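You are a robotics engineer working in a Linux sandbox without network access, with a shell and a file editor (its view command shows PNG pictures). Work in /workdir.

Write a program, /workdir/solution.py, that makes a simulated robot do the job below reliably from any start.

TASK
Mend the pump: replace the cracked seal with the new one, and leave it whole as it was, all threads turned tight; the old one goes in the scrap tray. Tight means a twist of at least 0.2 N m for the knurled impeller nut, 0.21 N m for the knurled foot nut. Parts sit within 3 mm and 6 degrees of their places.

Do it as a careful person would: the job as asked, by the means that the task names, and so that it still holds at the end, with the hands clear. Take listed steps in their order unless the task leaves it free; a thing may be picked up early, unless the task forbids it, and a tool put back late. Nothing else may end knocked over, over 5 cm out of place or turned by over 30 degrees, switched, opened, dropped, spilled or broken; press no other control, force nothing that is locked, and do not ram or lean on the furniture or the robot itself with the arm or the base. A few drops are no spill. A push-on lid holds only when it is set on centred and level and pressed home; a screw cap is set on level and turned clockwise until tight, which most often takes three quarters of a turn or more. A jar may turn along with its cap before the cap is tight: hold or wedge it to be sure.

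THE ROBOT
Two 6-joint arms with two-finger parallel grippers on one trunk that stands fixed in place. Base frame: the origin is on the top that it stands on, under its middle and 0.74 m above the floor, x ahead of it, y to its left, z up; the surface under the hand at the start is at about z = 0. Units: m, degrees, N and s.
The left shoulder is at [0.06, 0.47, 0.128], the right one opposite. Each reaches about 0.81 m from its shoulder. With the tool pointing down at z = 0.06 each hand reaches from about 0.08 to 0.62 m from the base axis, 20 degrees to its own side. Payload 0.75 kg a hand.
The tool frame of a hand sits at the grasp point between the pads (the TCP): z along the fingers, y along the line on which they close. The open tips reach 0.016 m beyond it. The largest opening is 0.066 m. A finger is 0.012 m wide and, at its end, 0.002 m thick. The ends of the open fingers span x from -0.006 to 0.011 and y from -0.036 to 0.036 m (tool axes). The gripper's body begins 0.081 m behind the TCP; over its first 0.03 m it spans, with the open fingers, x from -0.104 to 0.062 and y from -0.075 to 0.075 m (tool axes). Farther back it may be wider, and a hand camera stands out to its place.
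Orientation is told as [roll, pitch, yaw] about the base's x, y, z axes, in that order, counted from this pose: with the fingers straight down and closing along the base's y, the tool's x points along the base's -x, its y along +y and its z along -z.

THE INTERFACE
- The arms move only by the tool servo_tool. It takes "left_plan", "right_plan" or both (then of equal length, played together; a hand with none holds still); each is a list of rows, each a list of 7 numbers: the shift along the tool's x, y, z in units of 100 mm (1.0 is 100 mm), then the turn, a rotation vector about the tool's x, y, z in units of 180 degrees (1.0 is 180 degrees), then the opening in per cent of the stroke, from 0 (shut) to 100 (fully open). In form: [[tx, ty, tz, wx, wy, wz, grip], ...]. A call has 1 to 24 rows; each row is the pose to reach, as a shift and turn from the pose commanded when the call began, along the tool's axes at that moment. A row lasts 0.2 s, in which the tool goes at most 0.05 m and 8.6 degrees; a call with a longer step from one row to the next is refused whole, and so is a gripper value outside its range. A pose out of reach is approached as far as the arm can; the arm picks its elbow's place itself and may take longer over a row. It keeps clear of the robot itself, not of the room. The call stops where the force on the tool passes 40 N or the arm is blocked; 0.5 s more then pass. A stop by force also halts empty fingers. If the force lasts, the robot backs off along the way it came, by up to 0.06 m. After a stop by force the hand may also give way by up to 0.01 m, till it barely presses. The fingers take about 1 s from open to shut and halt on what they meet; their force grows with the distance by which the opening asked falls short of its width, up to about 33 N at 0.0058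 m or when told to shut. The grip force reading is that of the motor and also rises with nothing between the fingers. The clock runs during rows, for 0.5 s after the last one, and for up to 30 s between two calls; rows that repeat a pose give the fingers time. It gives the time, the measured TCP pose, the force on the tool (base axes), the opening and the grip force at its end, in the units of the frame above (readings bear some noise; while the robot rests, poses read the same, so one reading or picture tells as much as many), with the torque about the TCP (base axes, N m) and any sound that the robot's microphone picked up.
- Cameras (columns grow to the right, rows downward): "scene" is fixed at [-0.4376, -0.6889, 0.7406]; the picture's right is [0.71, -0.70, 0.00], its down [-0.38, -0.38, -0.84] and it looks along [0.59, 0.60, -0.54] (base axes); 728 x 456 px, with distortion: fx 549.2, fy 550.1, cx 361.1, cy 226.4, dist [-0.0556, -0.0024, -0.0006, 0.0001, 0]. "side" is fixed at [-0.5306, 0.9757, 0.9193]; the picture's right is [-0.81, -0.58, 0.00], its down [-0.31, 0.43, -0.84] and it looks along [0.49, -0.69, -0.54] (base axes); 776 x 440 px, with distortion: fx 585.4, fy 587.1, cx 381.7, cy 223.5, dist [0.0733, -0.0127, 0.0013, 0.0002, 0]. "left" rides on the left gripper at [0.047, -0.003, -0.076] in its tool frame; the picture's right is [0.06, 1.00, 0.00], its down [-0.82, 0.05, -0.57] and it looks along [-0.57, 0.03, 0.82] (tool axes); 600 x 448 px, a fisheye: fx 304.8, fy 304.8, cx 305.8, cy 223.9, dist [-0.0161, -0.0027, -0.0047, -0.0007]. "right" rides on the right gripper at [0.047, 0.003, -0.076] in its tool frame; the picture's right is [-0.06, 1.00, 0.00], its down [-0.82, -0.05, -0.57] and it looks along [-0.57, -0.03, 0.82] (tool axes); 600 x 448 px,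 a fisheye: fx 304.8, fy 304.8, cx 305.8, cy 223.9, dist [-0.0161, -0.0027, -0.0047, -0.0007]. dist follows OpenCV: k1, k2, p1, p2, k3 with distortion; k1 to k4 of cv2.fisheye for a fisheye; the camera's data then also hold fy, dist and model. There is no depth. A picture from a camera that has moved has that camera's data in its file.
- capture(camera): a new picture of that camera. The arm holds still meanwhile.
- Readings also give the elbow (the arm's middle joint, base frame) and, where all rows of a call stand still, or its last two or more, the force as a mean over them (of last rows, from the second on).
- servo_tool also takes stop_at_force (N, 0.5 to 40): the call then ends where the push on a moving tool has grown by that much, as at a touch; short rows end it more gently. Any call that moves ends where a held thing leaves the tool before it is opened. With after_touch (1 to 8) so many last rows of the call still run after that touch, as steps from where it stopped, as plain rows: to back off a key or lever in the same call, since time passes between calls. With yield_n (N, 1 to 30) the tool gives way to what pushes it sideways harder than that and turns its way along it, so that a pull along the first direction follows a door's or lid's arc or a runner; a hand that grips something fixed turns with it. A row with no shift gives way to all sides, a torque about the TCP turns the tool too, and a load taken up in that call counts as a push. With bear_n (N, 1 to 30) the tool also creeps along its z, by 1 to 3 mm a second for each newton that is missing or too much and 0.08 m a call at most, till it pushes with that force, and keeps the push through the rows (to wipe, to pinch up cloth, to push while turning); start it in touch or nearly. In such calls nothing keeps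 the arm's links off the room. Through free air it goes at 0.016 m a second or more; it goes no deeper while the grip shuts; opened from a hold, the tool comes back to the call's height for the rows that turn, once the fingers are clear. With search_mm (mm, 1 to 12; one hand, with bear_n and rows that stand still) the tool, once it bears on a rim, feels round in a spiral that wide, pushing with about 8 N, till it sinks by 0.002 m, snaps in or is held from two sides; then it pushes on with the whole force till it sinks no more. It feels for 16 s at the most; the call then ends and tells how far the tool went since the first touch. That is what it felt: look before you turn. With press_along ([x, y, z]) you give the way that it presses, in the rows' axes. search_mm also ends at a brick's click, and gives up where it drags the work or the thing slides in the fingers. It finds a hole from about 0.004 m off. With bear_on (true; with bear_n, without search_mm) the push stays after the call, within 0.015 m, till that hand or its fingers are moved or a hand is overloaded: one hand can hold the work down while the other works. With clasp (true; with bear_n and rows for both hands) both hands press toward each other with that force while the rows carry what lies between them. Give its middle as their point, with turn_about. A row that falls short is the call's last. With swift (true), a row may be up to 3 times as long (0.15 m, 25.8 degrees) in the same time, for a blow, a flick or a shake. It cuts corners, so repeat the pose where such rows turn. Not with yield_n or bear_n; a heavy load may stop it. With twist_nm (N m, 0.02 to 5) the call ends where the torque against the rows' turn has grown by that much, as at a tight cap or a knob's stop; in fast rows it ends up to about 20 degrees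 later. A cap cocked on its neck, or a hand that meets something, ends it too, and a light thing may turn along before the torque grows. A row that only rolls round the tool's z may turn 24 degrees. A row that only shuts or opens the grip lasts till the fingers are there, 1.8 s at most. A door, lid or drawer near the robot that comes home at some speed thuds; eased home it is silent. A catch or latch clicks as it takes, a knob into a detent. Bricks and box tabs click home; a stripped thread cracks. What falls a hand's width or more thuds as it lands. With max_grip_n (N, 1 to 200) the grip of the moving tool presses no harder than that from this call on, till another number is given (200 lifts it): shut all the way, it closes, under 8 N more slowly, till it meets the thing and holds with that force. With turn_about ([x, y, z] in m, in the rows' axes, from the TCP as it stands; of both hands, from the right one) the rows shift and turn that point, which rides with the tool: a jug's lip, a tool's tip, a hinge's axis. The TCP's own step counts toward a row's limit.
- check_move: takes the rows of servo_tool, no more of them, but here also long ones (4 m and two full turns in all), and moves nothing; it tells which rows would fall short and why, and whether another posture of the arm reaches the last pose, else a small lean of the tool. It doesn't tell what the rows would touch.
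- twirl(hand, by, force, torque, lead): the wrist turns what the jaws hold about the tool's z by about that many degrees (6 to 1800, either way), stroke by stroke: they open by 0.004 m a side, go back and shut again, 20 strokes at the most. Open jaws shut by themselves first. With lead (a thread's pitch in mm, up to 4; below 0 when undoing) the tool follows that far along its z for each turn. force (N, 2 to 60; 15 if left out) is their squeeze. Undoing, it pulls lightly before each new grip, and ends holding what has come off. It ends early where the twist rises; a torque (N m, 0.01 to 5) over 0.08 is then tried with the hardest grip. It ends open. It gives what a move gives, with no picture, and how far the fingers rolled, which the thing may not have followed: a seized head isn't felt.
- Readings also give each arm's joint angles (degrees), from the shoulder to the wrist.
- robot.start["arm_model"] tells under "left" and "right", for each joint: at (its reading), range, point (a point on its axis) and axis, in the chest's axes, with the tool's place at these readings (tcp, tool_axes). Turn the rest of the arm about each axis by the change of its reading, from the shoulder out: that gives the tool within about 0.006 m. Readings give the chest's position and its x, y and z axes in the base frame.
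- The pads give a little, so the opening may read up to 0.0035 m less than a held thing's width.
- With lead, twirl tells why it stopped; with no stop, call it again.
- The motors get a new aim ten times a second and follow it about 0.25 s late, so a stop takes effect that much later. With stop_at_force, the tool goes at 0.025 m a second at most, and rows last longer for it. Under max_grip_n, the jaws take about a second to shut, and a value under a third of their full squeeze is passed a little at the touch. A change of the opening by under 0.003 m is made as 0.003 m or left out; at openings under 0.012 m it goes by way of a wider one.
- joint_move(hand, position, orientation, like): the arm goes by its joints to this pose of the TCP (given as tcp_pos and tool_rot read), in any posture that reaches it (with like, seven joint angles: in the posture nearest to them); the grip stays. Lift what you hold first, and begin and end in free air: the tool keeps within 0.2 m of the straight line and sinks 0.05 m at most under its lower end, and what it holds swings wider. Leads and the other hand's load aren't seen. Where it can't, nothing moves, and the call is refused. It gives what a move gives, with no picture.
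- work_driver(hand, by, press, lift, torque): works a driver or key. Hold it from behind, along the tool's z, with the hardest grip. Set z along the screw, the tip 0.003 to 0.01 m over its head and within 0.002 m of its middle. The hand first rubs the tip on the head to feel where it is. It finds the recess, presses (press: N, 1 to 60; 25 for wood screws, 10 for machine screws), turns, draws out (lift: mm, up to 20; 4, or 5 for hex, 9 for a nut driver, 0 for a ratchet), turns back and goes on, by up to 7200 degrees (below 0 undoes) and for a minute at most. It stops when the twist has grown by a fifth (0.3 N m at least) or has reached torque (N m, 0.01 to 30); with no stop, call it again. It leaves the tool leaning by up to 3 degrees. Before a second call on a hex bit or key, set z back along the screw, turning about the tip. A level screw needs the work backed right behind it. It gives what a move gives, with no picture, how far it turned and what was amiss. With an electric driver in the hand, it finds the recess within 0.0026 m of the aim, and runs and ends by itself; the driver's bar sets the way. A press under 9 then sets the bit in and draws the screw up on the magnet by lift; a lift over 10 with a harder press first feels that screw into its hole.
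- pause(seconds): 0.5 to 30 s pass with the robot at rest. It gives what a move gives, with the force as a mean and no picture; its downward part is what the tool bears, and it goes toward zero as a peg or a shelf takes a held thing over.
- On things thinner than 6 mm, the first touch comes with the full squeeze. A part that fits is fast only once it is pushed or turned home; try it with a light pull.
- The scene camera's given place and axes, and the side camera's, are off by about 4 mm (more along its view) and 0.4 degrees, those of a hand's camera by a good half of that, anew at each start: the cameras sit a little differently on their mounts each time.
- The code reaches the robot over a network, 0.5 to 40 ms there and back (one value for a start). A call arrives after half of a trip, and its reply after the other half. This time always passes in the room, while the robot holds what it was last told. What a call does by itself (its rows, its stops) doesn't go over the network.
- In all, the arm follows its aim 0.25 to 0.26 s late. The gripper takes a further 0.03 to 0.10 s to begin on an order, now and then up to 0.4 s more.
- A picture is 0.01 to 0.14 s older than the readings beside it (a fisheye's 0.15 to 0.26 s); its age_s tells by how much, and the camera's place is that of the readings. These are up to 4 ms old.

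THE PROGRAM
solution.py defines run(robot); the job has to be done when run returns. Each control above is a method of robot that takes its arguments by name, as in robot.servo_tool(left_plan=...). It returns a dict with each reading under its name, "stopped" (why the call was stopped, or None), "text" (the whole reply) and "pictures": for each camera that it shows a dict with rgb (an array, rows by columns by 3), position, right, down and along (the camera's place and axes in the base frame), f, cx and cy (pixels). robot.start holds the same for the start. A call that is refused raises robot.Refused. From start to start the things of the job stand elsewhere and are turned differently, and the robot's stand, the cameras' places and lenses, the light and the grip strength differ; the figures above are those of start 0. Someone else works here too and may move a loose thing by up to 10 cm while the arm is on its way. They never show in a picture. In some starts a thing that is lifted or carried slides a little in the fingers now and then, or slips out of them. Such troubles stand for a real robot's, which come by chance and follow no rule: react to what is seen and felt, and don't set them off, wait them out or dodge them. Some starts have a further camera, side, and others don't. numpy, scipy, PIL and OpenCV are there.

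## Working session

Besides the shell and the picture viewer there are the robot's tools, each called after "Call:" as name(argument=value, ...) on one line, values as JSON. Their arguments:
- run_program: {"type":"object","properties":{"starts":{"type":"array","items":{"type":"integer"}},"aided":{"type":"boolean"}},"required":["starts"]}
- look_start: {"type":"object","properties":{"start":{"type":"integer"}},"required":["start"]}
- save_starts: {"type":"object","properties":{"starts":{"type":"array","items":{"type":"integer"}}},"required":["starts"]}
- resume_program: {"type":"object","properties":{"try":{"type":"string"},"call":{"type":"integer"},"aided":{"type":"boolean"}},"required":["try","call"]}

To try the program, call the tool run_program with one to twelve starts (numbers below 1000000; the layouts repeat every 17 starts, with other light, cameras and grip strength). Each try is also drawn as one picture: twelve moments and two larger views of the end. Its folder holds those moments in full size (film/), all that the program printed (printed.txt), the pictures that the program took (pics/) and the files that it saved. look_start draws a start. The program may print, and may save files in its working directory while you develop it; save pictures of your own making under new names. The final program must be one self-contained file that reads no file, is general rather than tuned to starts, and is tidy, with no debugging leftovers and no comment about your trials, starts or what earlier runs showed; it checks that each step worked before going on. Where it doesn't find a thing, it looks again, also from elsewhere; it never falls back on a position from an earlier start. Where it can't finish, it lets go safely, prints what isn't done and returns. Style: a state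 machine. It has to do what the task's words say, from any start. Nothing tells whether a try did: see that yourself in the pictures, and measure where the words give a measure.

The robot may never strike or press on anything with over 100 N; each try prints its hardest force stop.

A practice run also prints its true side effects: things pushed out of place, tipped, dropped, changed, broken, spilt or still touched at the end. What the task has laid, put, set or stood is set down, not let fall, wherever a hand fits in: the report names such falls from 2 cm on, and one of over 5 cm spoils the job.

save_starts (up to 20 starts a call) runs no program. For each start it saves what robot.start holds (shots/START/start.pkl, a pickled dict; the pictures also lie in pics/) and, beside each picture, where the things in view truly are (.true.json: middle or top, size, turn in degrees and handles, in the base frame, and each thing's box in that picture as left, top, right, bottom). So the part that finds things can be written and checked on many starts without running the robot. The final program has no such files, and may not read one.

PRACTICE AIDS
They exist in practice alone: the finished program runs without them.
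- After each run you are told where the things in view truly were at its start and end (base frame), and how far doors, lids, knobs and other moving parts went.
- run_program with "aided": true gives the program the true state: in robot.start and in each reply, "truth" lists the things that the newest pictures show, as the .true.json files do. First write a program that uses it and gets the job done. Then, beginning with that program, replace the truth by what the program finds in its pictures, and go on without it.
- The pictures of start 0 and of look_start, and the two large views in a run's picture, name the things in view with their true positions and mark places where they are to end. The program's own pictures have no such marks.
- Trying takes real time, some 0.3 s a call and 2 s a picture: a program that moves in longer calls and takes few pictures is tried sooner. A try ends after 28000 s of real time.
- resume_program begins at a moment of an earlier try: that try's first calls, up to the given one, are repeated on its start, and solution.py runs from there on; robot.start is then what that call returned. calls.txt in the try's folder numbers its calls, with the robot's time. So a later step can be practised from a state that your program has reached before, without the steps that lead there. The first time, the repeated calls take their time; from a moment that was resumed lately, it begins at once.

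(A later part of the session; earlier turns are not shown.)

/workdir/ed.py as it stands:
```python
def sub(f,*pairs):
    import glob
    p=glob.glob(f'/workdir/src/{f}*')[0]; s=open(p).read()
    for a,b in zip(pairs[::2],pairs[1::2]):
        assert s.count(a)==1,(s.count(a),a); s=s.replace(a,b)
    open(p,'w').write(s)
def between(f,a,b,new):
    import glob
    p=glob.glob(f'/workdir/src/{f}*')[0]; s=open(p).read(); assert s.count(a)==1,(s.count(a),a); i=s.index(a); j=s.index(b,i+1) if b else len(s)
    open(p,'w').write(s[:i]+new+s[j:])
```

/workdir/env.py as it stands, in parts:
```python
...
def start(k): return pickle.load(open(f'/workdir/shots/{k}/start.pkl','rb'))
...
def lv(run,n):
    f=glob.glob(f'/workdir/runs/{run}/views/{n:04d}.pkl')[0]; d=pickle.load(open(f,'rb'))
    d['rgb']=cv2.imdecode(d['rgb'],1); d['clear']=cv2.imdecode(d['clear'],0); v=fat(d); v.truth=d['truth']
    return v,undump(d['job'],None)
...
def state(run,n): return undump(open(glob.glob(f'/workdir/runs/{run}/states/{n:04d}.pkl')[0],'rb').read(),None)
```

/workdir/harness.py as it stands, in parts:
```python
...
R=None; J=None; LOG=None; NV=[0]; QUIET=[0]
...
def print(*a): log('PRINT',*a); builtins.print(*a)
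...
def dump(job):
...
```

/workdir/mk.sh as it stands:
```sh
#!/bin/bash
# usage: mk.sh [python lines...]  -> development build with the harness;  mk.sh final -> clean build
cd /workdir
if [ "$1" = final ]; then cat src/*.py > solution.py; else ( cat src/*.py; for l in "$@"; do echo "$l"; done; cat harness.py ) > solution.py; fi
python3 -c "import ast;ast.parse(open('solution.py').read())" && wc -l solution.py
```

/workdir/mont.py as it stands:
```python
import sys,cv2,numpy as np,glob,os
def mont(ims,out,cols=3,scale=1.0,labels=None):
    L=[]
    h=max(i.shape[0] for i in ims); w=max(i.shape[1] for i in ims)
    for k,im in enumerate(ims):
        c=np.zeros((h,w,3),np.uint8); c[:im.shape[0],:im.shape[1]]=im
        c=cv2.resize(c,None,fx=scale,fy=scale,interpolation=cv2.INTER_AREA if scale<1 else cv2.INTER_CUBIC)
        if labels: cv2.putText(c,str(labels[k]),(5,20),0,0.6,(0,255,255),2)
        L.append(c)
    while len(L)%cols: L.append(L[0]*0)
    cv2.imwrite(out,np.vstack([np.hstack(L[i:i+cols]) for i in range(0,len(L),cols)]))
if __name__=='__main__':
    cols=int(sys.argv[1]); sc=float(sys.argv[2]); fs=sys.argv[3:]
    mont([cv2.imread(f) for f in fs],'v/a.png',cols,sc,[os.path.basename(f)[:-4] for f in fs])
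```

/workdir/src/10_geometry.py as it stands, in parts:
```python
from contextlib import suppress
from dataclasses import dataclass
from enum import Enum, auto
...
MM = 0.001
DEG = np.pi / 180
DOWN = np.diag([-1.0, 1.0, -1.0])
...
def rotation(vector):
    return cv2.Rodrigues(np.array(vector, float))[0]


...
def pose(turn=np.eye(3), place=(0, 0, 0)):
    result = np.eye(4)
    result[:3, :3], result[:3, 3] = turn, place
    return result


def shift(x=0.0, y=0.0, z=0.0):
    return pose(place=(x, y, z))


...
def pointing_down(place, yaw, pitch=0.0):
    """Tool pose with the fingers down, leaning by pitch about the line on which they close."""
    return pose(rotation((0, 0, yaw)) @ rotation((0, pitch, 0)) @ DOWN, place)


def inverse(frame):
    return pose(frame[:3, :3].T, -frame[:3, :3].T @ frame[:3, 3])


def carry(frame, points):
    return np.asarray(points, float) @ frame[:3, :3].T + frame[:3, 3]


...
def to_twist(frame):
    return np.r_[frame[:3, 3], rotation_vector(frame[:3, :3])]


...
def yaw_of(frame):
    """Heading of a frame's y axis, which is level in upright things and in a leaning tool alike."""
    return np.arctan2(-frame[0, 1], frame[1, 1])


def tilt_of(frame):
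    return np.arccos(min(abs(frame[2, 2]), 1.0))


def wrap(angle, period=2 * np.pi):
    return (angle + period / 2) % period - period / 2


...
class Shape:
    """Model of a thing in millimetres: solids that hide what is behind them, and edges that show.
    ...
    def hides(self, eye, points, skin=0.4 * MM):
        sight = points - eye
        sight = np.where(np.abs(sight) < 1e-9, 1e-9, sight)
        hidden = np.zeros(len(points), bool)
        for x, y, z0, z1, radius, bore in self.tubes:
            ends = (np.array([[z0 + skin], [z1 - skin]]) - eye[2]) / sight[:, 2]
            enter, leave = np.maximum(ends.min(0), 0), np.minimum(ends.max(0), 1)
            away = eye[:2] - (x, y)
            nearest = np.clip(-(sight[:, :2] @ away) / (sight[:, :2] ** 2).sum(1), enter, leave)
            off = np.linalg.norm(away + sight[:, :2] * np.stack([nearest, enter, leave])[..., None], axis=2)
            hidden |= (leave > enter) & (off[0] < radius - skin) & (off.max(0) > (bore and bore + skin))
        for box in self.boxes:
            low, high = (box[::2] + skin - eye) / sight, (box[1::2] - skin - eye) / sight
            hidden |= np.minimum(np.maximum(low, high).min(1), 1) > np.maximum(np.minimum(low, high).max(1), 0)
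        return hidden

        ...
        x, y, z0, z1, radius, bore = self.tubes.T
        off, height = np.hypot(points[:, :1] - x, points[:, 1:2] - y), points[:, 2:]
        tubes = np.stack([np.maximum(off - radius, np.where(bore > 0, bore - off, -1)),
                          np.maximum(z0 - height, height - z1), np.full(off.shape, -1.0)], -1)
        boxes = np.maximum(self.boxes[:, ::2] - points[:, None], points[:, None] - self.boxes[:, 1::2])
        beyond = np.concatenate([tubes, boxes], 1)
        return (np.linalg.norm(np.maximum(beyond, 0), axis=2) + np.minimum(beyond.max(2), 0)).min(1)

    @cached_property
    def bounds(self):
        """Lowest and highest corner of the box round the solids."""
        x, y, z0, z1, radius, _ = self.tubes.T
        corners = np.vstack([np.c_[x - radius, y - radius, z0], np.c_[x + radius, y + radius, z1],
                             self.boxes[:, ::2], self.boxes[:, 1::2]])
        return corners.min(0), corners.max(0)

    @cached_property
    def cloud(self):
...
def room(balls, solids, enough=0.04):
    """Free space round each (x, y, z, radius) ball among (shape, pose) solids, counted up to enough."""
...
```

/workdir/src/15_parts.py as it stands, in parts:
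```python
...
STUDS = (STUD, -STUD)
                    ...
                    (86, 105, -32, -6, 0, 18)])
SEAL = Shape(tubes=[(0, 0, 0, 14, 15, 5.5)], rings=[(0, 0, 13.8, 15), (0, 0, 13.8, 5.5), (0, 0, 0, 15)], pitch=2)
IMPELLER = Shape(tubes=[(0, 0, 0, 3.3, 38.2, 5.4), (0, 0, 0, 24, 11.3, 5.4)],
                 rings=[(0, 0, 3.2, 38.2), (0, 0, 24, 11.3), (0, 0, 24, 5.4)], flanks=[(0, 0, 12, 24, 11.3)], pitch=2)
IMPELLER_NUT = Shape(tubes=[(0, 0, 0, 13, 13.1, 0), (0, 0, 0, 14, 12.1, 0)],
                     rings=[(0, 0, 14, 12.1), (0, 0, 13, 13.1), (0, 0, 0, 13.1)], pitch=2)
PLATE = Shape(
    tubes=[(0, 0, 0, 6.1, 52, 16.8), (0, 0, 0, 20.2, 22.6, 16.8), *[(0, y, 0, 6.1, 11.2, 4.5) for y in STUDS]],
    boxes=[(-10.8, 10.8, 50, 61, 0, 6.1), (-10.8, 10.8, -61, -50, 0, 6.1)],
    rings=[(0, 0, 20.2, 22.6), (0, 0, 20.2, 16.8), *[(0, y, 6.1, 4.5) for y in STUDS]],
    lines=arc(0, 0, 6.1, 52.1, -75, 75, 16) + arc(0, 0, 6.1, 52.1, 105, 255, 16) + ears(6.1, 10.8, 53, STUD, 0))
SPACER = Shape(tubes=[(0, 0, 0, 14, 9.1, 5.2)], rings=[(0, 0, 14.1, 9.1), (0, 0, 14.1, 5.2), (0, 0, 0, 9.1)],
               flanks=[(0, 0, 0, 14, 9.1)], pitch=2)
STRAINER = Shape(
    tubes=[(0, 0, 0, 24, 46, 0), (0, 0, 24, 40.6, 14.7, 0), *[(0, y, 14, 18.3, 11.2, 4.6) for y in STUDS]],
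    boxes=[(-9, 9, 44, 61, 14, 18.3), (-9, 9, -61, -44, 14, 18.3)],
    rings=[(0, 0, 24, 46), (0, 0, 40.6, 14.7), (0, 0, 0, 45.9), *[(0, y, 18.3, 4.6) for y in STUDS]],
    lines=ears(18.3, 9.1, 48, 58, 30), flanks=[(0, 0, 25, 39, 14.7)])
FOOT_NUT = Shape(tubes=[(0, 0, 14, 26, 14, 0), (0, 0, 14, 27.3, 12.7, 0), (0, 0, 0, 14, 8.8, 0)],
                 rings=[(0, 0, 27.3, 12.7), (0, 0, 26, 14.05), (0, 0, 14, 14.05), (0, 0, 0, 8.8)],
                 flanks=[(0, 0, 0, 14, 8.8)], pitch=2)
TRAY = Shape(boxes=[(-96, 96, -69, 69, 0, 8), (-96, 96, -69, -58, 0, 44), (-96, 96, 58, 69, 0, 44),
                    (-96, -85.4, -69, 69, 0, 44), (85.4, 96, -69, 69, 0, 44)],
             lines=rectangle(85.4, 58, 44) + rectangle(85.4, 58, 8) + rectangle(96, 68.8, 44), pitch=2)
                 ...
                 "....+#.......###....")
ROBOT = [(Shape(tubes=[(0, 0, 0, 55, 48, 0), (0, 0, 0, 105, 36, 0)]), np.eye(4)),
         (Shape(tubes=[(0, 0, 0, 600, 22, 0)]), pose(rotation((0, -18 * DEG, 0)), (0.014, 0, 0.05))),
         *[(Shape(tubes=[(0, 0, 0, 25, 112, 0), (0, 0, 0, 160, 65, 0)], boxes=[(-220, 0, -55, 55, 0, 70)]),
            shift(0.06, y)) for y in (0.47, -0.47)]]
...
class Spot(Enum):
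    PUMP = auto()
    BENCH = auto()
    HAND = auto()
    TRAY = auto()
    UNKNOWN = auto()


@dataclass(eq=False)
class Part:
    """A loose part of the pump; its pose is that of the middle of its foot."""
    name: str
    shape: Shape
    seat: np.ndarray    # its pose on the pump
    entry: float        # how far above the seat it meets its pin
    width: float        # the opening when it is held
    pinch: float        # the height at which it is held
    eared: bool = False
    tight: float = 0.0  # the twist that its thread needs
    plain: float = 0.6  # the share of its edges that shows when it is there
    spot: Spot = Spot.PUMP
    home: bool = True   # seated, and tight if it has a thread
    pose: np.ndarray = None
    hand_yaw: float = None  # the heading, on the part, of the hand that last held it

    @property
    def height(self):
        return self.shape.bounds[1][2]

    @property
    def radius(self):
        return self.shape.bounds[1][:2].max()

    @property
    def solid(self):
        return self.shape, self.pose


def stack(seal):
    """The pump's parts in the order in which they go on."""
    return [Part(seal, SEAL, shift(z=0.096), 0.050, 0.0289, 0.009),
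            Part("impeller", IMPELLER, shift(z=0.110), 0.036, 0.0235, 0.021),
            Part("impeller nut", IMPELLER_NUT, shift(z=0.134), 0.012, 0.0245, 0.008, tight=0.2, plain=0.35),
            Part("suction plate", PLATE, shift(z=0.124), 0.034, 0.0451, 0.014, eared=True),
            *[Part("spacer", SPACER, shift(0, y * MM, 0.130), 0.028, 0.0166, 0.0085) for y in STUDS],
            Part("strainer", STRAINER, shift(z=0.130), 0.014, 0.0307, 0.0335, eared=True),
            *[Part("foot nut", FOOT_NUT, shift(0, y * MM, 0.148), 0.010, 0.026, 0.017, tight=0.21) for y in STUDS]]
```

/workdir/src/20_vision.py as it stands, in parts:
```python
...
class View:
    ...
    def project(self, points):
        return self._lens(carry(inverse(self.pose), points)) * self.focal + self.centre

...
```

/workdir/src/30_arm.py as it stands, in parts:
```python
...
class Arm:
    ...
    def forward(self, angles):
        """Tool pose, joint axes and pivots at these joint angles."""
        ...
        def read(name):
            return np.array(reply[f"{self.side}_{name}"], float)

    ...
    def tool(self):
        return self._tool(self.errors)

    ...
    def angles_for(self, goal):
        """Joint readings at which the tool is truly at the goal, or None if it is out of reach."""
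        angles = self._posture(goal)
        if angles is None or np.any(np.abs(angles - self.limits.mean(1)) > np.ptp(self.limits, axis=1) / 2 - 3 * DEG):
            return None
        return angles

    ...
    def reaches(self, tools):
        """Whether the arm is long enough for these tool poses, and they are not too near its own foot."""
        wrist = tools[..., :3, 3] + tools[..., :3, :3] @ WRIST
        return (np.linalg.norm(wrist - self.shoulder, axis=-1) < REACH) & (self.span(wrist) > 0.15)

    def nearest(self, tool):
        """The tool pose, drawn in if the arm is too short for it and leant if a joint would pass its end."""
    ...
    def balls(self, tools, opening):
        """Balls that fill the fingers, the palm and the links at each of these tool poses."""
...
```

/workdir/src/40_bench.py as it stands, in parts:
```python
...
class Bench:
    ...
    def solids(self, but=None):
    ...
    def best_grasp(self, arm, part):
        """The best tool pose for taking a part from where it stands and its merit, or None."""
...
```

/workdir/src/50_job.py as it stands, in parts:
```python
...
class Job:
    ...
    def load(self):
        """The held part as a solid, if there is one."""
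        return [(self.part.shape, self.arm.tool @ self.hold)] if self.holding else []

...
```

View /workdir/v/a.png

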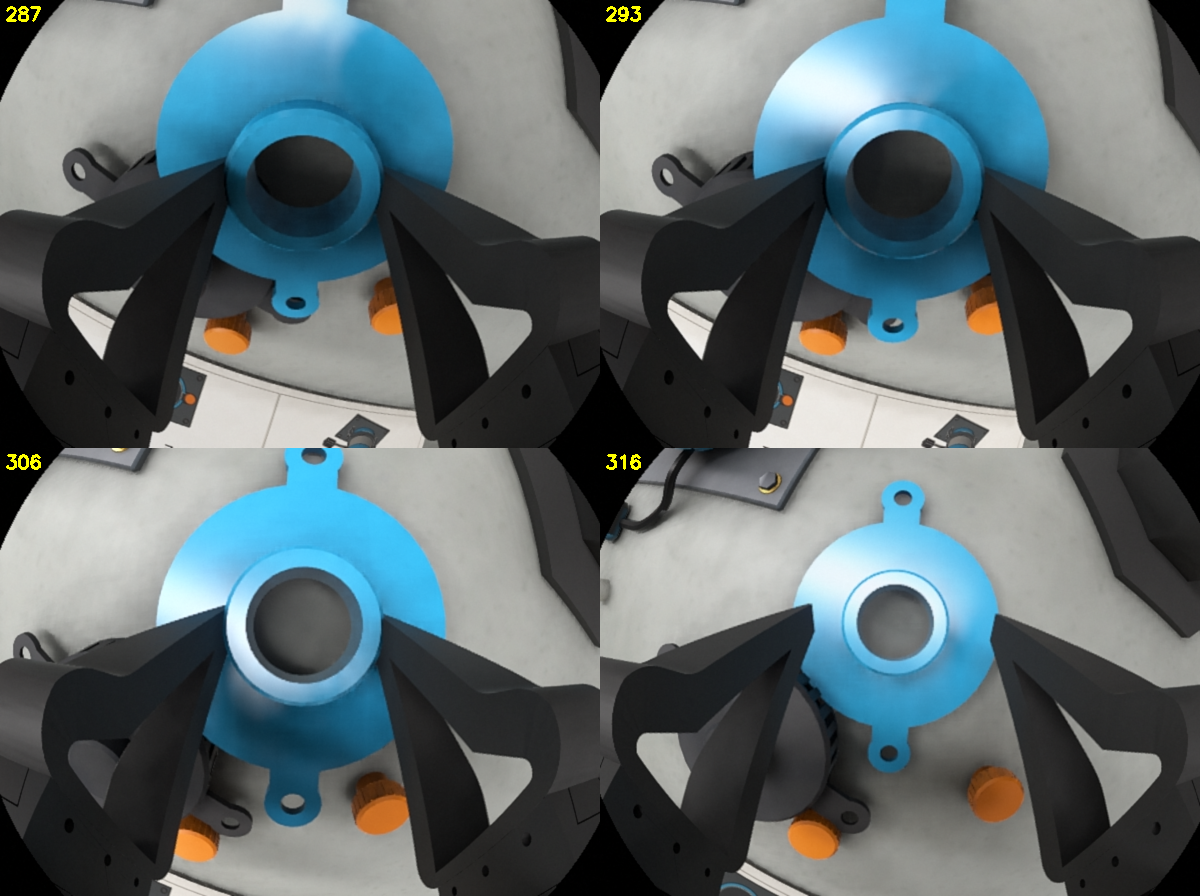

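```bash
cd /workdir && cat > d1.py <<'E'
exec(open('env.py').read())
J=state('022_start51',648); B=J.bench; arm=J.arm; part=J.part
print(arm.side,np.round(arm.tool[:3,3],3),{a.side:(lambda g: g and (np.round(g[0][:3,3],3),round(tilt_of(g[0])/DEG),round(g[1],4)))(B.best_grasp(a,part)) for a in J.arms})
g=shift(z=.05)@B.best_grasp(arm,part)[0]
names={id(v):k for k,v in globals().items() if isinstance(v,Shape)}
def worst(arm,tool,op):
    b=arm.balls(tool[None],op)[0]
    r=[(room(b,[s]).min(),names.get(id(s[0]),'ROBOT'),int(room(b,[s]).argmin())) for s in B.solids()]
    return [(round(a/MM,1),n,i) for a,n,i in sorted(r)[:2]]
for h in np.arange(.07,.3,.02):
    t=arm.nearest(shift(z=h-g[2,3])@g); print(round(h,2),np.round(t[:3,3],3),worst(arm,t,arm.opening),worst(arm,arm.nearest(shift(z=h-arm.tool[2,3])@arm.tool),arm.opening))
v,J=lv('022_start51',441); B=J.bench; arm=J.arm
for z in (.048,.03,.021):
    t=shift(z=z-arm.tool[2,3])@arm.tool; b=arm.balls(t[None],arm.opening)[0]
    print(z,[(round(room(b,[s]).min()/MM,1),int(room(b,[s]).argmin())) for s in ROBOT])
print(np.round(b[24:],3))
E
python3 d1.py; python3 - <<'E'
import pickle
s=pickle.load(open('/workdir/shots/0/start.pkl','rb')); print(s.keys()); print(s['arm_model'].keys())
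E
```

```text
left [0.102 0.1   0.214] {'left': (array([0.332, 0.009, 0.025]), 0, np.float64(0.0185)), 'right': (array([0.332, 0.009, 0.025]), 0, np.float64(0.0179))}
0.07 [0.332 0.009 0.07 ] [(np.float64(21.6), 'LEAFLET_BOARD', 34), (np.float64(34.3), 'PLATE', 12)] [(np.float64(-20.5), 'BODY', 16), (np.float64(-12.2), 'IMPELLER_NUT', 31)]
0.09 [0.332 0.009 0.09 ] [(np.float64(17.5), 'LEAFLET_BOARD', 33), (np.float64(40.0), 'BODY', 0)] [(np.float64(-18.4), 'BODY', 12), (np.float64(-4.7), 'IMPELLER', 19)]
0.11 [0.332 0.009 0.11 ] [(np.float64(12.6), 'LEAFLET_BOARD', 33), (np.float64(40.0), 'BODY', 0)] [(np.float64(-7.1), 'IMPELLER', 4), (np.float64(-5.8), 'BODY', 6)]
0.13 [0.332 0.009 0.13 ] [(np.float64(10.2), 'LEAFLET_BOARD', 33), (np.float64(40.0), 'BODY', 0)] [(np.float64(-0.5), 'IMPELLER', 0), (np.float64(5.0), 'BODY', 5)]
0.15 [0.332 0.009 0.15 ] [(np.float64(10.1), 'LEAFLET_BOARD', 33), (np.float64(40.0), 'BODY', 0)] [(np.float64(12.6), 'BODY', 1), (np.float64(13.8), 'IMPELLER_NUT', 14)]
0.17 [0.332 0.009 0.17 ] [(np.float64(10.1), 'LEAFLET_BOARD', 33), (np.float64(40.0), 'BODY', 0)] [(np.float64(16.1), 'IMPELLER_NUT', 12), (np.float64(24.4), 'BODY', 12)]
0.19 [0.33  0.012 0.19 ] [(np.float64(9.0), 'LEAFLET_BOARD', 33), (np.float64(40.0), 'BODY', 0)] [(np.float64(30.2), 'IMPELLER_NUT', 12), (np.float64(36.9), 'BODY', 12)]
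0.21 [0.325 0.021 0.21 ] [(np.float64(11.6), 'LEAFLET_BOARD', 11), (np.float64(40.0), 'BODY', 0)] [(np.float64(40.0), 'BODY', 0), (np.float64(40.0), 'FOOT_NUT', 0)]
0.23 [0.319 0.031 0.23 ] [(np.float64(12.9), 'LEAFLET_BOARD', 11), (np.float64(40.0), 'BODY', 0)] [(np.float64(40.0), 'BODY', 0), (np.float64(40.0), 'FOOT_NUT', 0)]
0.25 [0.313 0.041 0.25 ] [(np.float64(19.1), 'LEAFLET_BOARD', 9), (np.float64(40.0), 'BODY', 0)] [(np.float64(40.0), 'BODY', 0), (np.float64(40.0), 'FOOT_NUT', 0)]
0.27 [0.306 0.053 0.27 ] [(np.float64(28.6), 'LEAFLET_BOARD', 0), (np.float64(40.0), 'BODY', 0)] [(np.float64(40.0), 'BODY', 0), (np.float64(40.0), 'FOOT_NUT', 0)]
0.29 [0.299 0.066 0.29 ] [(np.float64(40.0), 'BODY', 0), (np.float64(40.0), 'FOOT_NUT', 0)] [(np.float64(40.0), 'BODY', 0), (np.float64(40.0), 'FOOT_NUT', 0)]
0.048 [(np.float64(17.0), 23), (np.float64(25.4), 29), (np.float64(40.0), 0), (np.float64(40.0), 0)]
0.03 [(np.float64(7.6), 29), (np.float64(22.3), 29), (np.float64(40.0), 0), (np.float64(40.0), 0)]
0.021 [(np.float64(5.6), 29), (np.float64(20.9), 29), (np.float64(40.0), 0), (np.float64(40.0), 0)]
[[ 0.038 -0.087  0.106  0.02 ]
 [ 0.067 -0.079  0.106  0.02 ]
 [ 0.096 -0.07   0.106  0.02 ]
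 [ 0.124 -0.062  0.106  0.02 ]
 [ 0.153 -0.053  0.106  0.02 ]
 [ 0.028 -0.055  0.106  0.02 ]
 [ 0.057 -0.046  0.106  0.02 ]
 [ 0.086 -0.038  0.106  0.02 ]
 [ 0.115 -0.029  0.106  0.02 ]
 [ 0.144 -0.02   0.106  0.02 ]
 [ 0.077 -0.007  0.104  0.019]
 [ 0.116 -0.139  0.135  0.029]
 [ 0.106 -0.105  0.135  0.029]
 [ 0.09  -0.052  0.141  0.038]
 [ 0.091 -0.053  0.181  0.038]
 [ 0.091 -0.053  0.221  0.038]
 [ 0.072 -0.308  0.384  0.042]
 [ 0.076 -0.257  0.351  0.042]
 [ 0.079 -0.206  0.319  0.042]
 [ 0.083 -0.155  0.286  0.042]
 [ 0.087 -0.104  0.254  0.042]
 [ 0.069 -0.34   0.333  0.042]
 [ 0.067 -0.373  0.282  0.042]]
dict_keys(['stopped', 'text', 't', 'left_tcp_pos', 'left_tool_rot', 'left_contact_force', 'left_torque', 'left_grip_width', 'left_grasp_force', 'left_joint angles', 'left_elbow', 'right_tcp_pos', 'right_tool_rot', 'right_contact_force', 'right_torque', 'right_grip_width', 'right_grasp_force', 'right_joint angles', 'right_elbow', 'chest position', 'chest axes', 'pictures', 'arm_model'])
dict_keys(['left', 'right'])
```

```bash
cd /workdir && cat > x2.py <<'E'
rng=np.random.default_rng(0); out=[]
for a in J.arms:
    if a is not J.arm: continue
    first=a.forward(a.aim)[0]; n=0
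    while n<260:
        ang=rng.uniform(-1.9,1.9); r=rng.uniform(.06,.2); p=(r*np.cos(ang),r*np.sin(ang),rng.choice([.02,.02,.04,.08,.16]))
        t=pointing_down(p,rng.uniform(-np.pi,np.pi),rng.choice([0,0,20,-20,40,-40])*DEG)
        b=a.balls(t[None],.045)[0]; c=room(b,ROBOT[:2]).min()
        if not(-.005<c<.032) or not a.reaches(t): continue
        q=a.angles_for(t)
        if q is None: continue
        g=a.forward(q)[0]; up=shift(z=.12)@g
        rows=[[*map(float,to_twist(inverse(first)@x)/np.repeat([.1,np.pi],3)),68.0] for x in (up,g)]
        try: x=R.r.check_move(**{a.side+'_plan':rows})
        except Exception as e: x=dict(text='ERR '+str(e))
        out.append((a.side,g,x['text'])); n+=1
pickle.dump(out,open('probe.pkl','wb'))
E
./mk.sh "RESUME=('020_start48',437)" "EXP='x2.py'"
```

```text
1721 solution.py
```

Call:
resume_program(try="runs/020_start48", call=437)

```text
start 48: the program ran to its end; ended at 612 s after 260 calls; force stops 0; side effects: none; picture: runs/023_start48/film.png
truly, at the start (base frame, m): new seal middle [0.048, 0.132, 0.007], turned -8.0 degrees; suction plate middle [0.145, 0.1, 0.134], turned -90.0 degrees; strainer basket middle [0.145, 0.1, 0.15], turned -90.0 degrees; stud spacer middle [0.145, 0.166, 0.137], turned -90.0 degrees; stud spacer middle [0.145, 0.034, 0.137], turned -90.0 degrees; knurled foot nut middle [0.145, 0.166, 0.161], turned -90.0 degrees; knurled foot nut middle [0.145, 0.034, 0.161], turned -90.0 degrees; scrap tray top [0.22, -0.16, 0.008], turned -90.0 degrees; drainage pump leaflet middle [0.408, 0.295, 0.133], turned -96.0 degrees; scrap tray middle [0.22, -0.16, 0.022], turned -90.0 degrees
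truly, at the end (base frame, m): new seal middle [0.048, 0.132, 0.007], turned -8.0 degrees; open impeller middle [0.245, 0.395, 0.012], turned -35.0 degrees; suction plate middle [0.069, 0.273, 0.01], turned -146.0 degrees; strainer basket middle [0.209, 0.266, 0.02], turned 38.0 degrees; stud spacer middle [0.109, -0.06, 0.007], turned -71.0 degrees; stud spacer middle [0.26, 0.198, 0.007], turned -93.0 degrees; knurled foot nut middle [0.272, 0.487, 0.013], turned -71.0 degrees; knurled foot nut middle [-0.018, 0.191, 0.013], turned 153.0 degrees; knurled impeller nut middle [0.176, 0.345, 0.007], turned 176.0 degrees; cracked seal middle [0.22, -0.159, 0.015], turned 52.0 degrees; scrap tray top [0.22, -0.16, 0.008], turned -90.0 degrees; scrap tray middle [0.22, -0.16, 0.022], turned -90.0 degrees; drainage pump leaflet middle [0.408, 0.295, 0.133], turned -96.0 degrees
```

```bash
cd /workdir && cat > d2.py <<'E'
exec(open('env.py').read())
import re,collections
P=pickle.load(open('runs/023_start48/probe.pkl','rb')); J=state('020_start48',437)
print(P[0][2][:400]); 
rows=[]
for side,g,t in P:
    a=[a for a in J.arms if a.side==side][0]; b=a.balls(g[None],.045)[0]
    bad='row 2' in t and 'body' in t
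    f=[room(b,[s]) for s in ROBOT[:2]]
    rows.append((bad,f[0][:24].min(),f[0][24:].min(),f[1].min(),g[2,3],'row 1' in t,f[0].argmin(),f[1].argmin()))
rows=np.array(rows,float)
print(collections.Counter(re.sub(r'[-\d.]+','#',t)[:160] for _,_,t in P).most_common(6))
c=rows[:,1:4].min(1)
for lo in np.arange(-5,32,3):
    m=(c>=lo*MM)&(c<(lo+3)*MM)
    print(lo,[ (int((m&(rows[:,1:4].argmin(1)==k)).sum()),int(rows[m&(rows[:,1:4].argmin(1)==k),0].sum())) for k in range(3)])
print(np.round(rows[(rows[:,0]>0)&(c>.012)]*[1,1e3,1e3,1e3,1e3,1,1,1]))
E
python3 d2.py
```

```text
right hand would fall short: row 1 (row 1: joint 5 at its end (1 is at the shoulder); short by 0.007 m and 3.0 degrees; another posture of the arm reaches the last pose)
[('every row is in reach', 214), ('right hand would fall short: row # (row #: the arm is stretched; short by # m and # degrees; another posture of the arm reaches the last pose)', 10), ('right hand would fall short: row #, # (row #: the arm is stretched; short by # m and # degrees; another posture of the arm reaches the last pose)', 8), ("right hand would fall short: row # (row #: the arm would meet the robot's body; short by # m and # degrees; no clear posture reaches the last pose from here; it", 8), ('right hand would fall short: row #, # (row #: joint # at its end (# is at the shoulder); short by # m and # degrees; another posture of the arm reaches the last', 7), ('right hand would fall short: row # (row #: joint # at its end (# is at the shoulder); short by # m and # degrees; another posture of the arm reaches the last po', 4)]
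-5 [(5, 2), (4, 0), (7, 1)]
-2 [(2, 0), (12, 1), (11, 0)]
1 [(4, 2), (5, 0), (3, 0)]
4 [(6, 0), (12, 0), (12, 1)]
7 [(2, 0), (7, 0), (6, 0)]
10 [(3, 0), (12, 0), (3, 0)]
13 [(1, 0), (16, 0), (6, 0)]
16 [(4, 0), (12, 0), (6, 0)]
19 [(6, 0), (10, 0), (12, 0)]
22 [(6, 0), (5, 0), (9, 0)]
25 [(3, 0), (7, 0), (11, 0)]
28 [(3, 0), (4, 0), (3, 0)]
31 [(1, 0), (2, 0), (0, 0)]
[]
```

```bash
cd /workdir && grep -E "==|TRUTH|look|TROUBLE" runs/021_start48/log.txt | cut -c1-170 | tail -62
```

```text
 437      0 == foot nut
 442    615   look left [-17. 192.  74.] rolled 2 tilt 2
 445    617   look left [-19. 185.  55.] rolled 4 tilt 1
 458    631   look left [ -6. 221. 152.] rolled 1 tilt 0
 458    631 TRUTH knurled foot nut [0.272, 0.487, 0.013] [0.028, 0.028, 0.026] -71.0 from [-0.019  0.191  0.052]
 458    631 TRUTH knurled foot nut [-0.88, -0.383, -0.726] [0.028, 0.028, 0.026] -84.0 from [-0.019  0.191  0.052]
 458    631 TRUTH knurled impeller nut [0.176, 0.345, 0.007] [0.026, 0.026, 0.014] 176.0 from [-0.019  0.191  0.052]
 458    631 == spacer
 464    638   look left [103. -64.  74.] rolled -42 tilt 0
 467    640   look left [102. -59.  37.] rolled -42 tilt 1
 480    654   look left [101. -34. 142.] rolled 1 tilt 1
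 480    654 TRUTH stud spacer [0.064, -0.051, 0.007] [0.018, 0.018, 0.014] -39.0 from [ 0.102 -0.065  0.046]
 480    654 TRUTH stud spacer [0.26, 0.198, 0.007] [0.018, 0.018, 0.014] -93.0 from [ 0.102 -0.065  0.046]
 480    654 == impeller nut
 486    661   look left [183. 342.  69.] rolled -3 tilt 1
 489    663   look left [179. 339.  41.] rolled -4 tilt 0
 500    674   look left [189. 333. 152.] rolled 2 tilt 16
 500    674 TRUTH knurled foot nut [0.272, 0.487, 0.013] [0.028, 0.028, 0.026] -71.0 from [0.18  0.339 0.044]
 500    674 TRUTH knurled foot nut [-0.88, -0.383, -0.726] [0.028, 0.028, 0.026] -84.0 from [0.18  0.339 0.044]
 500    674 TRUTH knurled impeller nut [0.199, 0.322, 0.007] [0.026, 0.026, 0.014] 138.0 from [0.18  0.339 0.044]
 500    674 == foot nut
 504    680   look left [281. 480.  78.] rolled -30 tilt 1
 507    682   look left [282. 481.  50.] rolled -31 tilt 0
 517    692   look left [249. 477. 147.] rolled 0 tilt 1
 517    692 TRUTH knurled foot nut [0.282, 0.431, 0.013] [0.028, 0.028, 0.026] -13.0 from [0.28  0.48  0.052]
 517    692 TRUTH knurled foot nut [-0.88, -0.383, -0.726] [0.028, 0.028, 0.026] -84.0 from [0.28  0.48  0.052]
 517    692 TRUTH knurled impeller nut [0.199, 0.322, 0.007] [0.026, 0.026, 0.014] 138.0 from [0.28  0.48  0.052]
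 517    692 == spacer
 521    697   look left [263. 181.  68.] rolled 2 tilt 1
 524    699   look left [263. 189.  41.] rolled 3 tilt 0
 534    709   look left [244. 216. 147.] rolled 1 tilt 0
 534    709 TRUTH stud spacer [0.064, -0.051, 0.007] [0.018, 0.018, 0.014] -39.0 from [0.261 0.189 0.045]
 534    709 TRUTH stud spacer [0.244, 0.118, 0.008] [0.018, 0.018, 0.014] 172.0 from [0.261 0.189 0.045]
 534    709 == impeller
 538    713   look left [251. 391.  88.] rolled 6 tilt 1
 541    715   look left [253. 387.  50.] rolled 4 tilt 0
 554    728   look left [222. 400. 146.] rolled -0 tilt 1
 554    728 TRUTH open impeller [0.28, 0.394, 0.012] [0.076, 0.076, 0.024] -37.0 from [0.252 0.39  0.06 ]
 554    728 TRUTH knurled impeller nut [0.199, 0.322, 0.007] [0.026, 0.026, 0.014] 138.0 from [0.252 0.39  0.06 ]
 554    728 == suction plate
 558    734   look left [ 65. 264.  67.] rolled 57 tilt 2
 561    736   look left [ 71. 260.  52.] rolled 61 tilt 1
 573    749   look left [ 69. 302. 154.] rolled 2 tilt 1
 573    749 TRUTH suction plate [0.101, 0.296, 0.01] [0.154, 0.104, 0.02] -146.0 from [0.069 0.272 0.053]
 573    749 == strainer
 577    756   look left [222. 266.  89.] rolled -85 tilt 1
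 580    757   look left [214. 259.  67.] rolled -90 tilt 0
 591    770   look left [194. 287. 143.] rolled 1 tilt 1
 591    770 TRUTH strainer basket [0.242, 0.258, 0.02] [0.154, 0.092, 0.039] 39.0 from [0.212 0.261 0.072]
 591    770 == new seal
 597    779   look left [ 43. 124.  71.] rolled 66 tilt 12
 600    781   look left [ 42. 127.  42.] rolled 63 tilt 12
 614    797   look left [ 46. 150. 156.] rolled 1 tilt 1
 614    797 TRUTH new seal [0.046, 0.194, 0.014] [0.03, 0.03, 0.014] 45.0 from [0.041 0.132 0.047]
 614    797 TRUTH cracked seal [0.22, -0.159, 0.015] [0.03, 0.03, 0.014] 52.0 from [0.041 0.132 0.047]
```

```bash
cd /workdir && cat > d3.py <<'E'
exec(open('env.py').read())
ims=[]
def crop(run,n,p,r=45,z=3):
    v,_=lv(run,n); u=v.project(np.array(p)); im=np.pad(v.rgb[:,:,::-1],((r,r),(r,r),(0,0)))
    x,y=np.round(u).astype(int); return cv2.resize(im[y:y+2*r,x:x+2*r],None,fx=z,fy=z,interpolation=cv2.INTER_CUBIC)
L=[('021_start48',480,(.068,-.051,.007)),('021_start48',500,(.203,.322,.007)),('021_start48',517,(.286,.431,.013)),('021_start48',534,(.248,.118,.008)),('021_start48',614,(.05,.194,.014)),('021_start48',597,(.048,.132,.007)),('022_start51',438,(.09,-.05,.007)),('021_start48',486,(.18,.342,.007))]
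mont([crop(*l) for l in L],'v/a.png',4,1.0,[l[1] for l in L])
E
python3 d3.py
```

```text
(no output)
```

View /workdir/v/a.png

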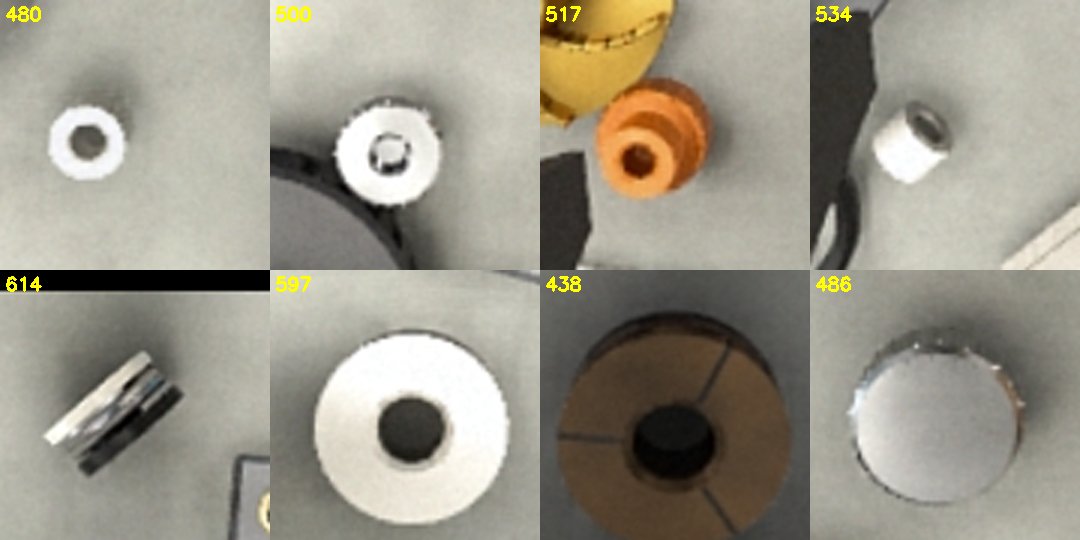

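```bash
cd /workdir && cp -r src src_022 && cat > e1.py <<'E'
from ed import *
sub('10','''    @cached_property
    def cloud(self):''','''    @cached_property
    def cloud(self):''',
'''        sight = points - eye
        sight = np.where(np.abs(sight) < 1e-9, 1e-9, sight)
        hidden = np.zeros(len(points), bool)
''','''        hidden = np.zeros(len(points), bool)
        span = np.vstack([points, eye])
        if np.any(span.max(0) < self.bounds[0]) or np.any(span.min(0) > self.bounds[1]):
            return hidden
        sight = np.where(np.abs(points - eye) < 1e-9, 1e-9, points - eye)
''',
'''def wrap(angle''','''def pitch_of(tool):
    """How far a tool leans about the line on which its fingers close."""
    fingers = rotation((0, 0, -yaw_of(tool))) @ tool[:3, 2]
    return np.arctan2(-fingers[0], -fingers[2])


def wrap(angle''',
'return np.arccos(min(abs(frame[2, 2]), 1.0))','return np.arccos(np.clip(frame[2, 2], -1, 1))',
'''def tilt_of(frame):
''','''def tilt_of(frame):
    """How far a frame's z axis is from pointing up."""
''')
sub('15',
'SEAL = Shape(tubes=[(0, 0, 0, 14, 15, 5.5)], rings=[(0, 0, 13.8, 15), (0, 0, 13.8, 5.5), (0, 0, 0, 15)], pitch=2)',
'''SEAL = Shape(tubes=[(0, 0, 0, 14, 15, 5.5)], rings=[(0, 0, z, radius) for z in (0, 13.8) for radius in (5.5, 15)],
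             flanks=[(0, 0, 0, 14, 14.8)], pitch=2)''',
'''                     rings=[(0, 0, 14, 12.1), (0, 0, 13, 13.1), (0, 0, 0, 13.1)], pitch=2)''',
'''                     rings=[(0, 0, 14, 12.1), (0, 0, 13, 13.1), (0, 0, 0, 13.1), (0, 0, 0, 4.8)],
                     flanks=[(0, 0, 0, 13, 13.1)], pitch=2)''',
'rings=[(0, 0, 14.1, 9.1), (0, 0, 14.1, 5.2), (0, 0, 0, 9.1)],','rings=[(0, 0, z, radius) for z in (0, 14.1) for radius in (5.2, 9.1)],',
'''(0, 0, 14, 14.05), (0, 0, 0, 8.8)],
                 flanks=[(0, 0, 0, 14, 8.8)], pitch=2)''','''(0, 0, 14, 14.05), (0, 0, 0, 8.8), (0, 0, 0, 4)],
                 flanks=[(0, 0, 0, 14, 8.8), (0, 0, 14, 26, 14)], pitch=2)''',
'[(0, 0, 0, 55, 48, 0), (0, 0, 0, 105, 36, 0)]','[(0, 0, 0, 58, 52, 0), (0, 0, 0, 112, 44, 0)]',
'(0, 0, 0, 600, 22, 0)','(0, 0, 0, 600, 24, 0)',
'    TRAY = auto()\n','')
between('15','@dataclass(eq=False)',None,'''@dataclass(eq=False)
class Part:
    """A loose part of the pump; its pose is that of the middle of its foot."""
    name: str
    shape: Shape
    seat: np.ndarray     # its pose on the pump
    entry: float         # how far above the seat it meets its pin
    width: float         # the opening when it is held
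    pinch: float         # the height at which it is held
    eared: bool = False
    tight: float = 0.0   # the twist that its thread needs
    plain: float = 0.6   # the share of its edges that shows when it is there
    rests: tuple = (0,)  # the tilts, in degrees, at which it can lie
    topple: float = 40   # the tilt, in degrees, from which it surely drops back on its foot
    spot: Spot = Spot.PUMP
    home: bool = True    # seated, and tight if it has a thread
    pose: np.ndarray = None
    hand_yaw: float = None                       # the heading, on the part, of the hand that last held it
    tried: list = field(default_factory=list)    # arms and tool poses that failed to take it or to set it down
    mirages: list = field(default_factory=list)  # places where a closer look did not show it

    @property
    def height(self):
        return self.shape.bounds[1][2]

    @property
    def radius(self):
        return self.shape.bounds[1][:2].max()

    @property
    def solid(self):
        return self.shape, self.pose

    def middle(self, place):
        return carry(place, (0, 0, self.height / 2))

    def floor(self, place):
        return carry(place, self.shape.cloud)[:, 2].min()

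    def lying(self, point, turn):
        """The pose, turned like this, with the part's middle over the point and its lowest edge level with it."""
        place = pose(turn[:3, :3])
        return shift(*point - np.r_[self.middle(place)[:2], self.floor(place)]) @ place

    def at_rest(self, place):
        """The pose to which the part drops from this one."""
        tilt, axis = tilt_of(place), np.cross((0, 0, 1), place[:3, 2]) + (0, 1e-9, 0)
        rest = min(np.array(self.rests) * DEG, key=lambda rest: abs(rest - tilt))
        turn = rotation(axis / np.linalg.norm(axis) * (rest - tilt)) @ place[:3, :3]
        return self.lying(np.r_[self.middle(place)[:2], self.floor(place)], turn)

    def flipped(self, place):
        return place @ pose(DOWN, (0, 0, self.height))


def stack(seal, seal_rests):
    """The pump's parts in the order in which they go on."""
    return [Part(seal, SEAL, shift(z=0.096), 0.050, 0.0289, 0.009, rests=seal_rests),
            Part("impeller", IMPELLER, shift(z=0.110), 0.036, 0.0235, 0.021),
            Part("impeller nut", IMPELLER_NUT, shift(z=0.134), 0.012, 0.0245, 0.008, tight=0.2, plain=0.35,
                 rests=(0, 90, 180), topple=35),
            Part("suction plate", PLATE, shift(z=0.124), 0.034, 0.0451, 0.014, eared=True),
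            *[Part("spacer", SPACER, shift(0, y * MM, 0.130), 0.028, 0.0166, 0.0085, rests=(0, 90), topple=28)
              for y in STUDS],
            Part("strainer", STRAINER, shift(z=0.130), 0.014, 0.0307, 0.0335, eared=True),
            *[Part("foot nut", FOOT_NUT, shift(0, y * MM, 0.148), 0.010, 0.026, 0.017, tight=0.21,
                   rests=(0, 70, 90, 180), topple=14) for y in STUDS]]
''')
sub('10','from dataclasses import dataclass','from dataclasses import dataclass, field, replace')
E
python3 e1.py; grep -n "tilt_of" src/*.py harness.py t2.py; cat t2.py
```

```text
src/10_geometry.py:71:def tilt_of(frame):
src/15_parts.py:149:        tilt, axis = tilt_of(place), np.cross((0, 0, 1), place[:3, 2]) + (0, 1e-9, 0)
src/40_bench.py:206:        if tilt_of(hold) > (6 if part.tight else 15) * DEG:
harness.py:26:    log('  look',s.side,np.round(s.tool[:3,3]/MM),f'rolled {s.rolled/DEG:.0f} tilt {tilt_of(s.tool)/DEG:.0f}')
harness.py:67:    wrap_method(Job,'see_grip',lambda s,r,v: log('    hold',np.round(s.hold[:3,3]/MM,1),f'tilt {tilt_of(s.hold)/DEG:.1f}'))
t2.py:29:        g=B.best_grasp(arm,B.new_seal); row+=f' | {arm.side[0]} '+('-' if g is None else f'tilt {tilt_of(g[0])/DEG:.0f} yaw {yaw_of(g[0])/DEG:.0f} free {B.clearance(arm,g[0][None],.043,but=B.new_seal)[0]/MM:.0f}')
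exec(open('env.py').read())
def mk(k):
    R=G(dict(start=start(k))); arms=[Arm(R,s) for s in('left','right')]; B=Bench(arms)
    B.place_pump(tp(k,"suction plate")@upright((0,0,0),90*DEG)); B.tray=tp(k,"scrap tray"); B.leaflet=tp(k,"drainage pump leaflet")
    rj=lambda m,d: upright((*np.random.randn(2)*m*MM,0),np.random.randn()*d*DEG)
    B.place_pump(B.pump@rj(2,.3)); B.tray=B.tray@rj(3,1); B.leaflet=B.leaflet@rj(5,1.5)
    B.new_seal.pose=tp(k,'new seal')@rj(2,1); B.new_seal.spot=Spot.BENCH; B.handover=B.berth(B.old_seal,arms)
    return B
def goto(B,arm,goal,load=None):
    w=B.route(arm,goal,load); arm.angles=arm.angles_for(goal); return w
def pic(B):
    im=np.full((330,400,3),255,np.uint8); ii,jj=np.indices(im.shape[:2]); P=np.c_[((280-ii)/400).ravel(),((200-jj)/400).ravel(),np.full(ii.size,.003)]
    for z in (.1,.02,.003):
        P[:,2]=z; im.reshape(-1,3)[room(as_balls(P),B.solids())<=0]=(200,160,120) if z>.05 else (90,90,90)
    return im
if __name__=='__main__':
  ims=[]
  for k in eval(sys.argv[1]):
    B=mk(k); t=time.time(); row=f'{k}'
    try:
      for part in B.stack[:0:-1]+[B.old_seal]:
        arm=B.fitter(part); yaw=90*DEG if part.eared else arm.bearing(part.pose[:3,3]); tool=part.pose@grasp(part,yaw if not part.eared else (yaw if arm.side=='right' else -yaw)); hold=inverse(tool)@part.pose
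        goto(B,arm,shift(z=part.entry+.008)@tool); part.spot=Spot.HAND
        if part is B.old_seal and B.tray_berth(arm,hold) is not None: row+=' direct'; place=B.tray_berth(arm,hold)
        else: place=B.berth_leaving_room(part,[arm]+[a for a in B.arms if a is not arm and part is B.old_seal],hold)
        w=goto(B,arm,shift(z=.02)@place@inverse(hold),carry(hold,part.shape.cloud)); part.pose=place; part.spot=Spot.BENCH; row+=f' {arm.side[0]}{max(x[2,3] for x in w):.2f}'
      ims.append(pic(B)); B.old_seal.spot=Spot.UNKNOWN
      for arm in B.arms:
        g=B.best_grasp(arm,B.new_seal); row+=f' | {arm.side[0]} '+('-' if g is None else f'tilt {tilt_of(g[0])/DEG:.0f} yaw {yaw_of(g[0])/DEG:.0f} free {B.clearance(arm,g[0][None],.043,but=B.new_seal)[0]/MM:.0f}')
    except Trouble as e: row+=f' TROUBLE {part.name} {e}'; ims.append(pic(B))
    print(row,round(time.time()-t,1),flush=True)
  mont(ims,'v/a.png',5,0.8,list(range(40)))
```

```bash
cd /workdir && diff -rq src src_022; diff src/15_parts.py src_022/15_parts.py | head -20; grep -n "pitch_of" src/*.py
```

```text
Files src/10_geometry.py and src_022/10_geometry.py differ
Files src/15_parts.py and src_022/15_parts.py differ
35,36c35
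< SEAL = Shape(tubes=[(0, 0, 0, 14, 15, 5.5)], rings=[(0, 0, z, radius) for z in (0, 13.8) for radius in (5.5, 15)],
<              flanks=[(0, 0, 0, 14, 14.8)], pitch=2)
---
> SEAL = Shape(tubes=[(0, 0, 0, 14, 15, 5.5)], rings=[(0, 0, 13.8, 15), (0, 0, 13.8, 5.5), (0, 0, 0, 15)], pitch=2)
40,41c39
<                      rings=[(0, 0, 14, 12.1), (0, 0, 13, 13.1), (0, 0, 0, 13.1), (0, 0, 0, 4.8)],
<                      flanks=[(0, 0, 0, 13, 13.1)], pitch=2)
---
>                      rings=[(0, 0, 14, 12.1), (0, 0, 13, 13.1), (0, 0, 0, 13.1)], pitch=2)
47c45
< SPACER = Shape(tubes=[(0, 0, 0, 14, 9.1, 5.2)], rings=[(0, 0, z, radius) for z in (0, 14.1) for radius in (5.2, 9.1)],
---
> SPACER = Shape(tubes=[(0, 0, 0, 14, 9.1, 5.2)], rings=[(0, 0, 14.1, 9.1), (0, 0, 14.1, 5.2), (0, 0, 0, 9.1)],
55,56c53,54
<                  rings=[(0, 0, 27.3, 12.7), (0, 0, 26, 14.05), (0, 0, 14, 14.05), (0, 0, 0, 8.8), (0, 0, 0, 4)],
<                  flanks=[(0, 0, 0, 14, 8.8), (0, 0, 14, 26, 14)], pitch=2)
---
>                  rings=[(0, 0, 27.3, 12.7), (0, 0, 26, 14.05), (0, 0, 14, 14.05), (0, 0, 0, 8.8)],
>                  flanks=[(0, 0, 0, 14, 8.8)], pitch=2)
src/10_geometry.py:76:def pitch_of(tool):
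```

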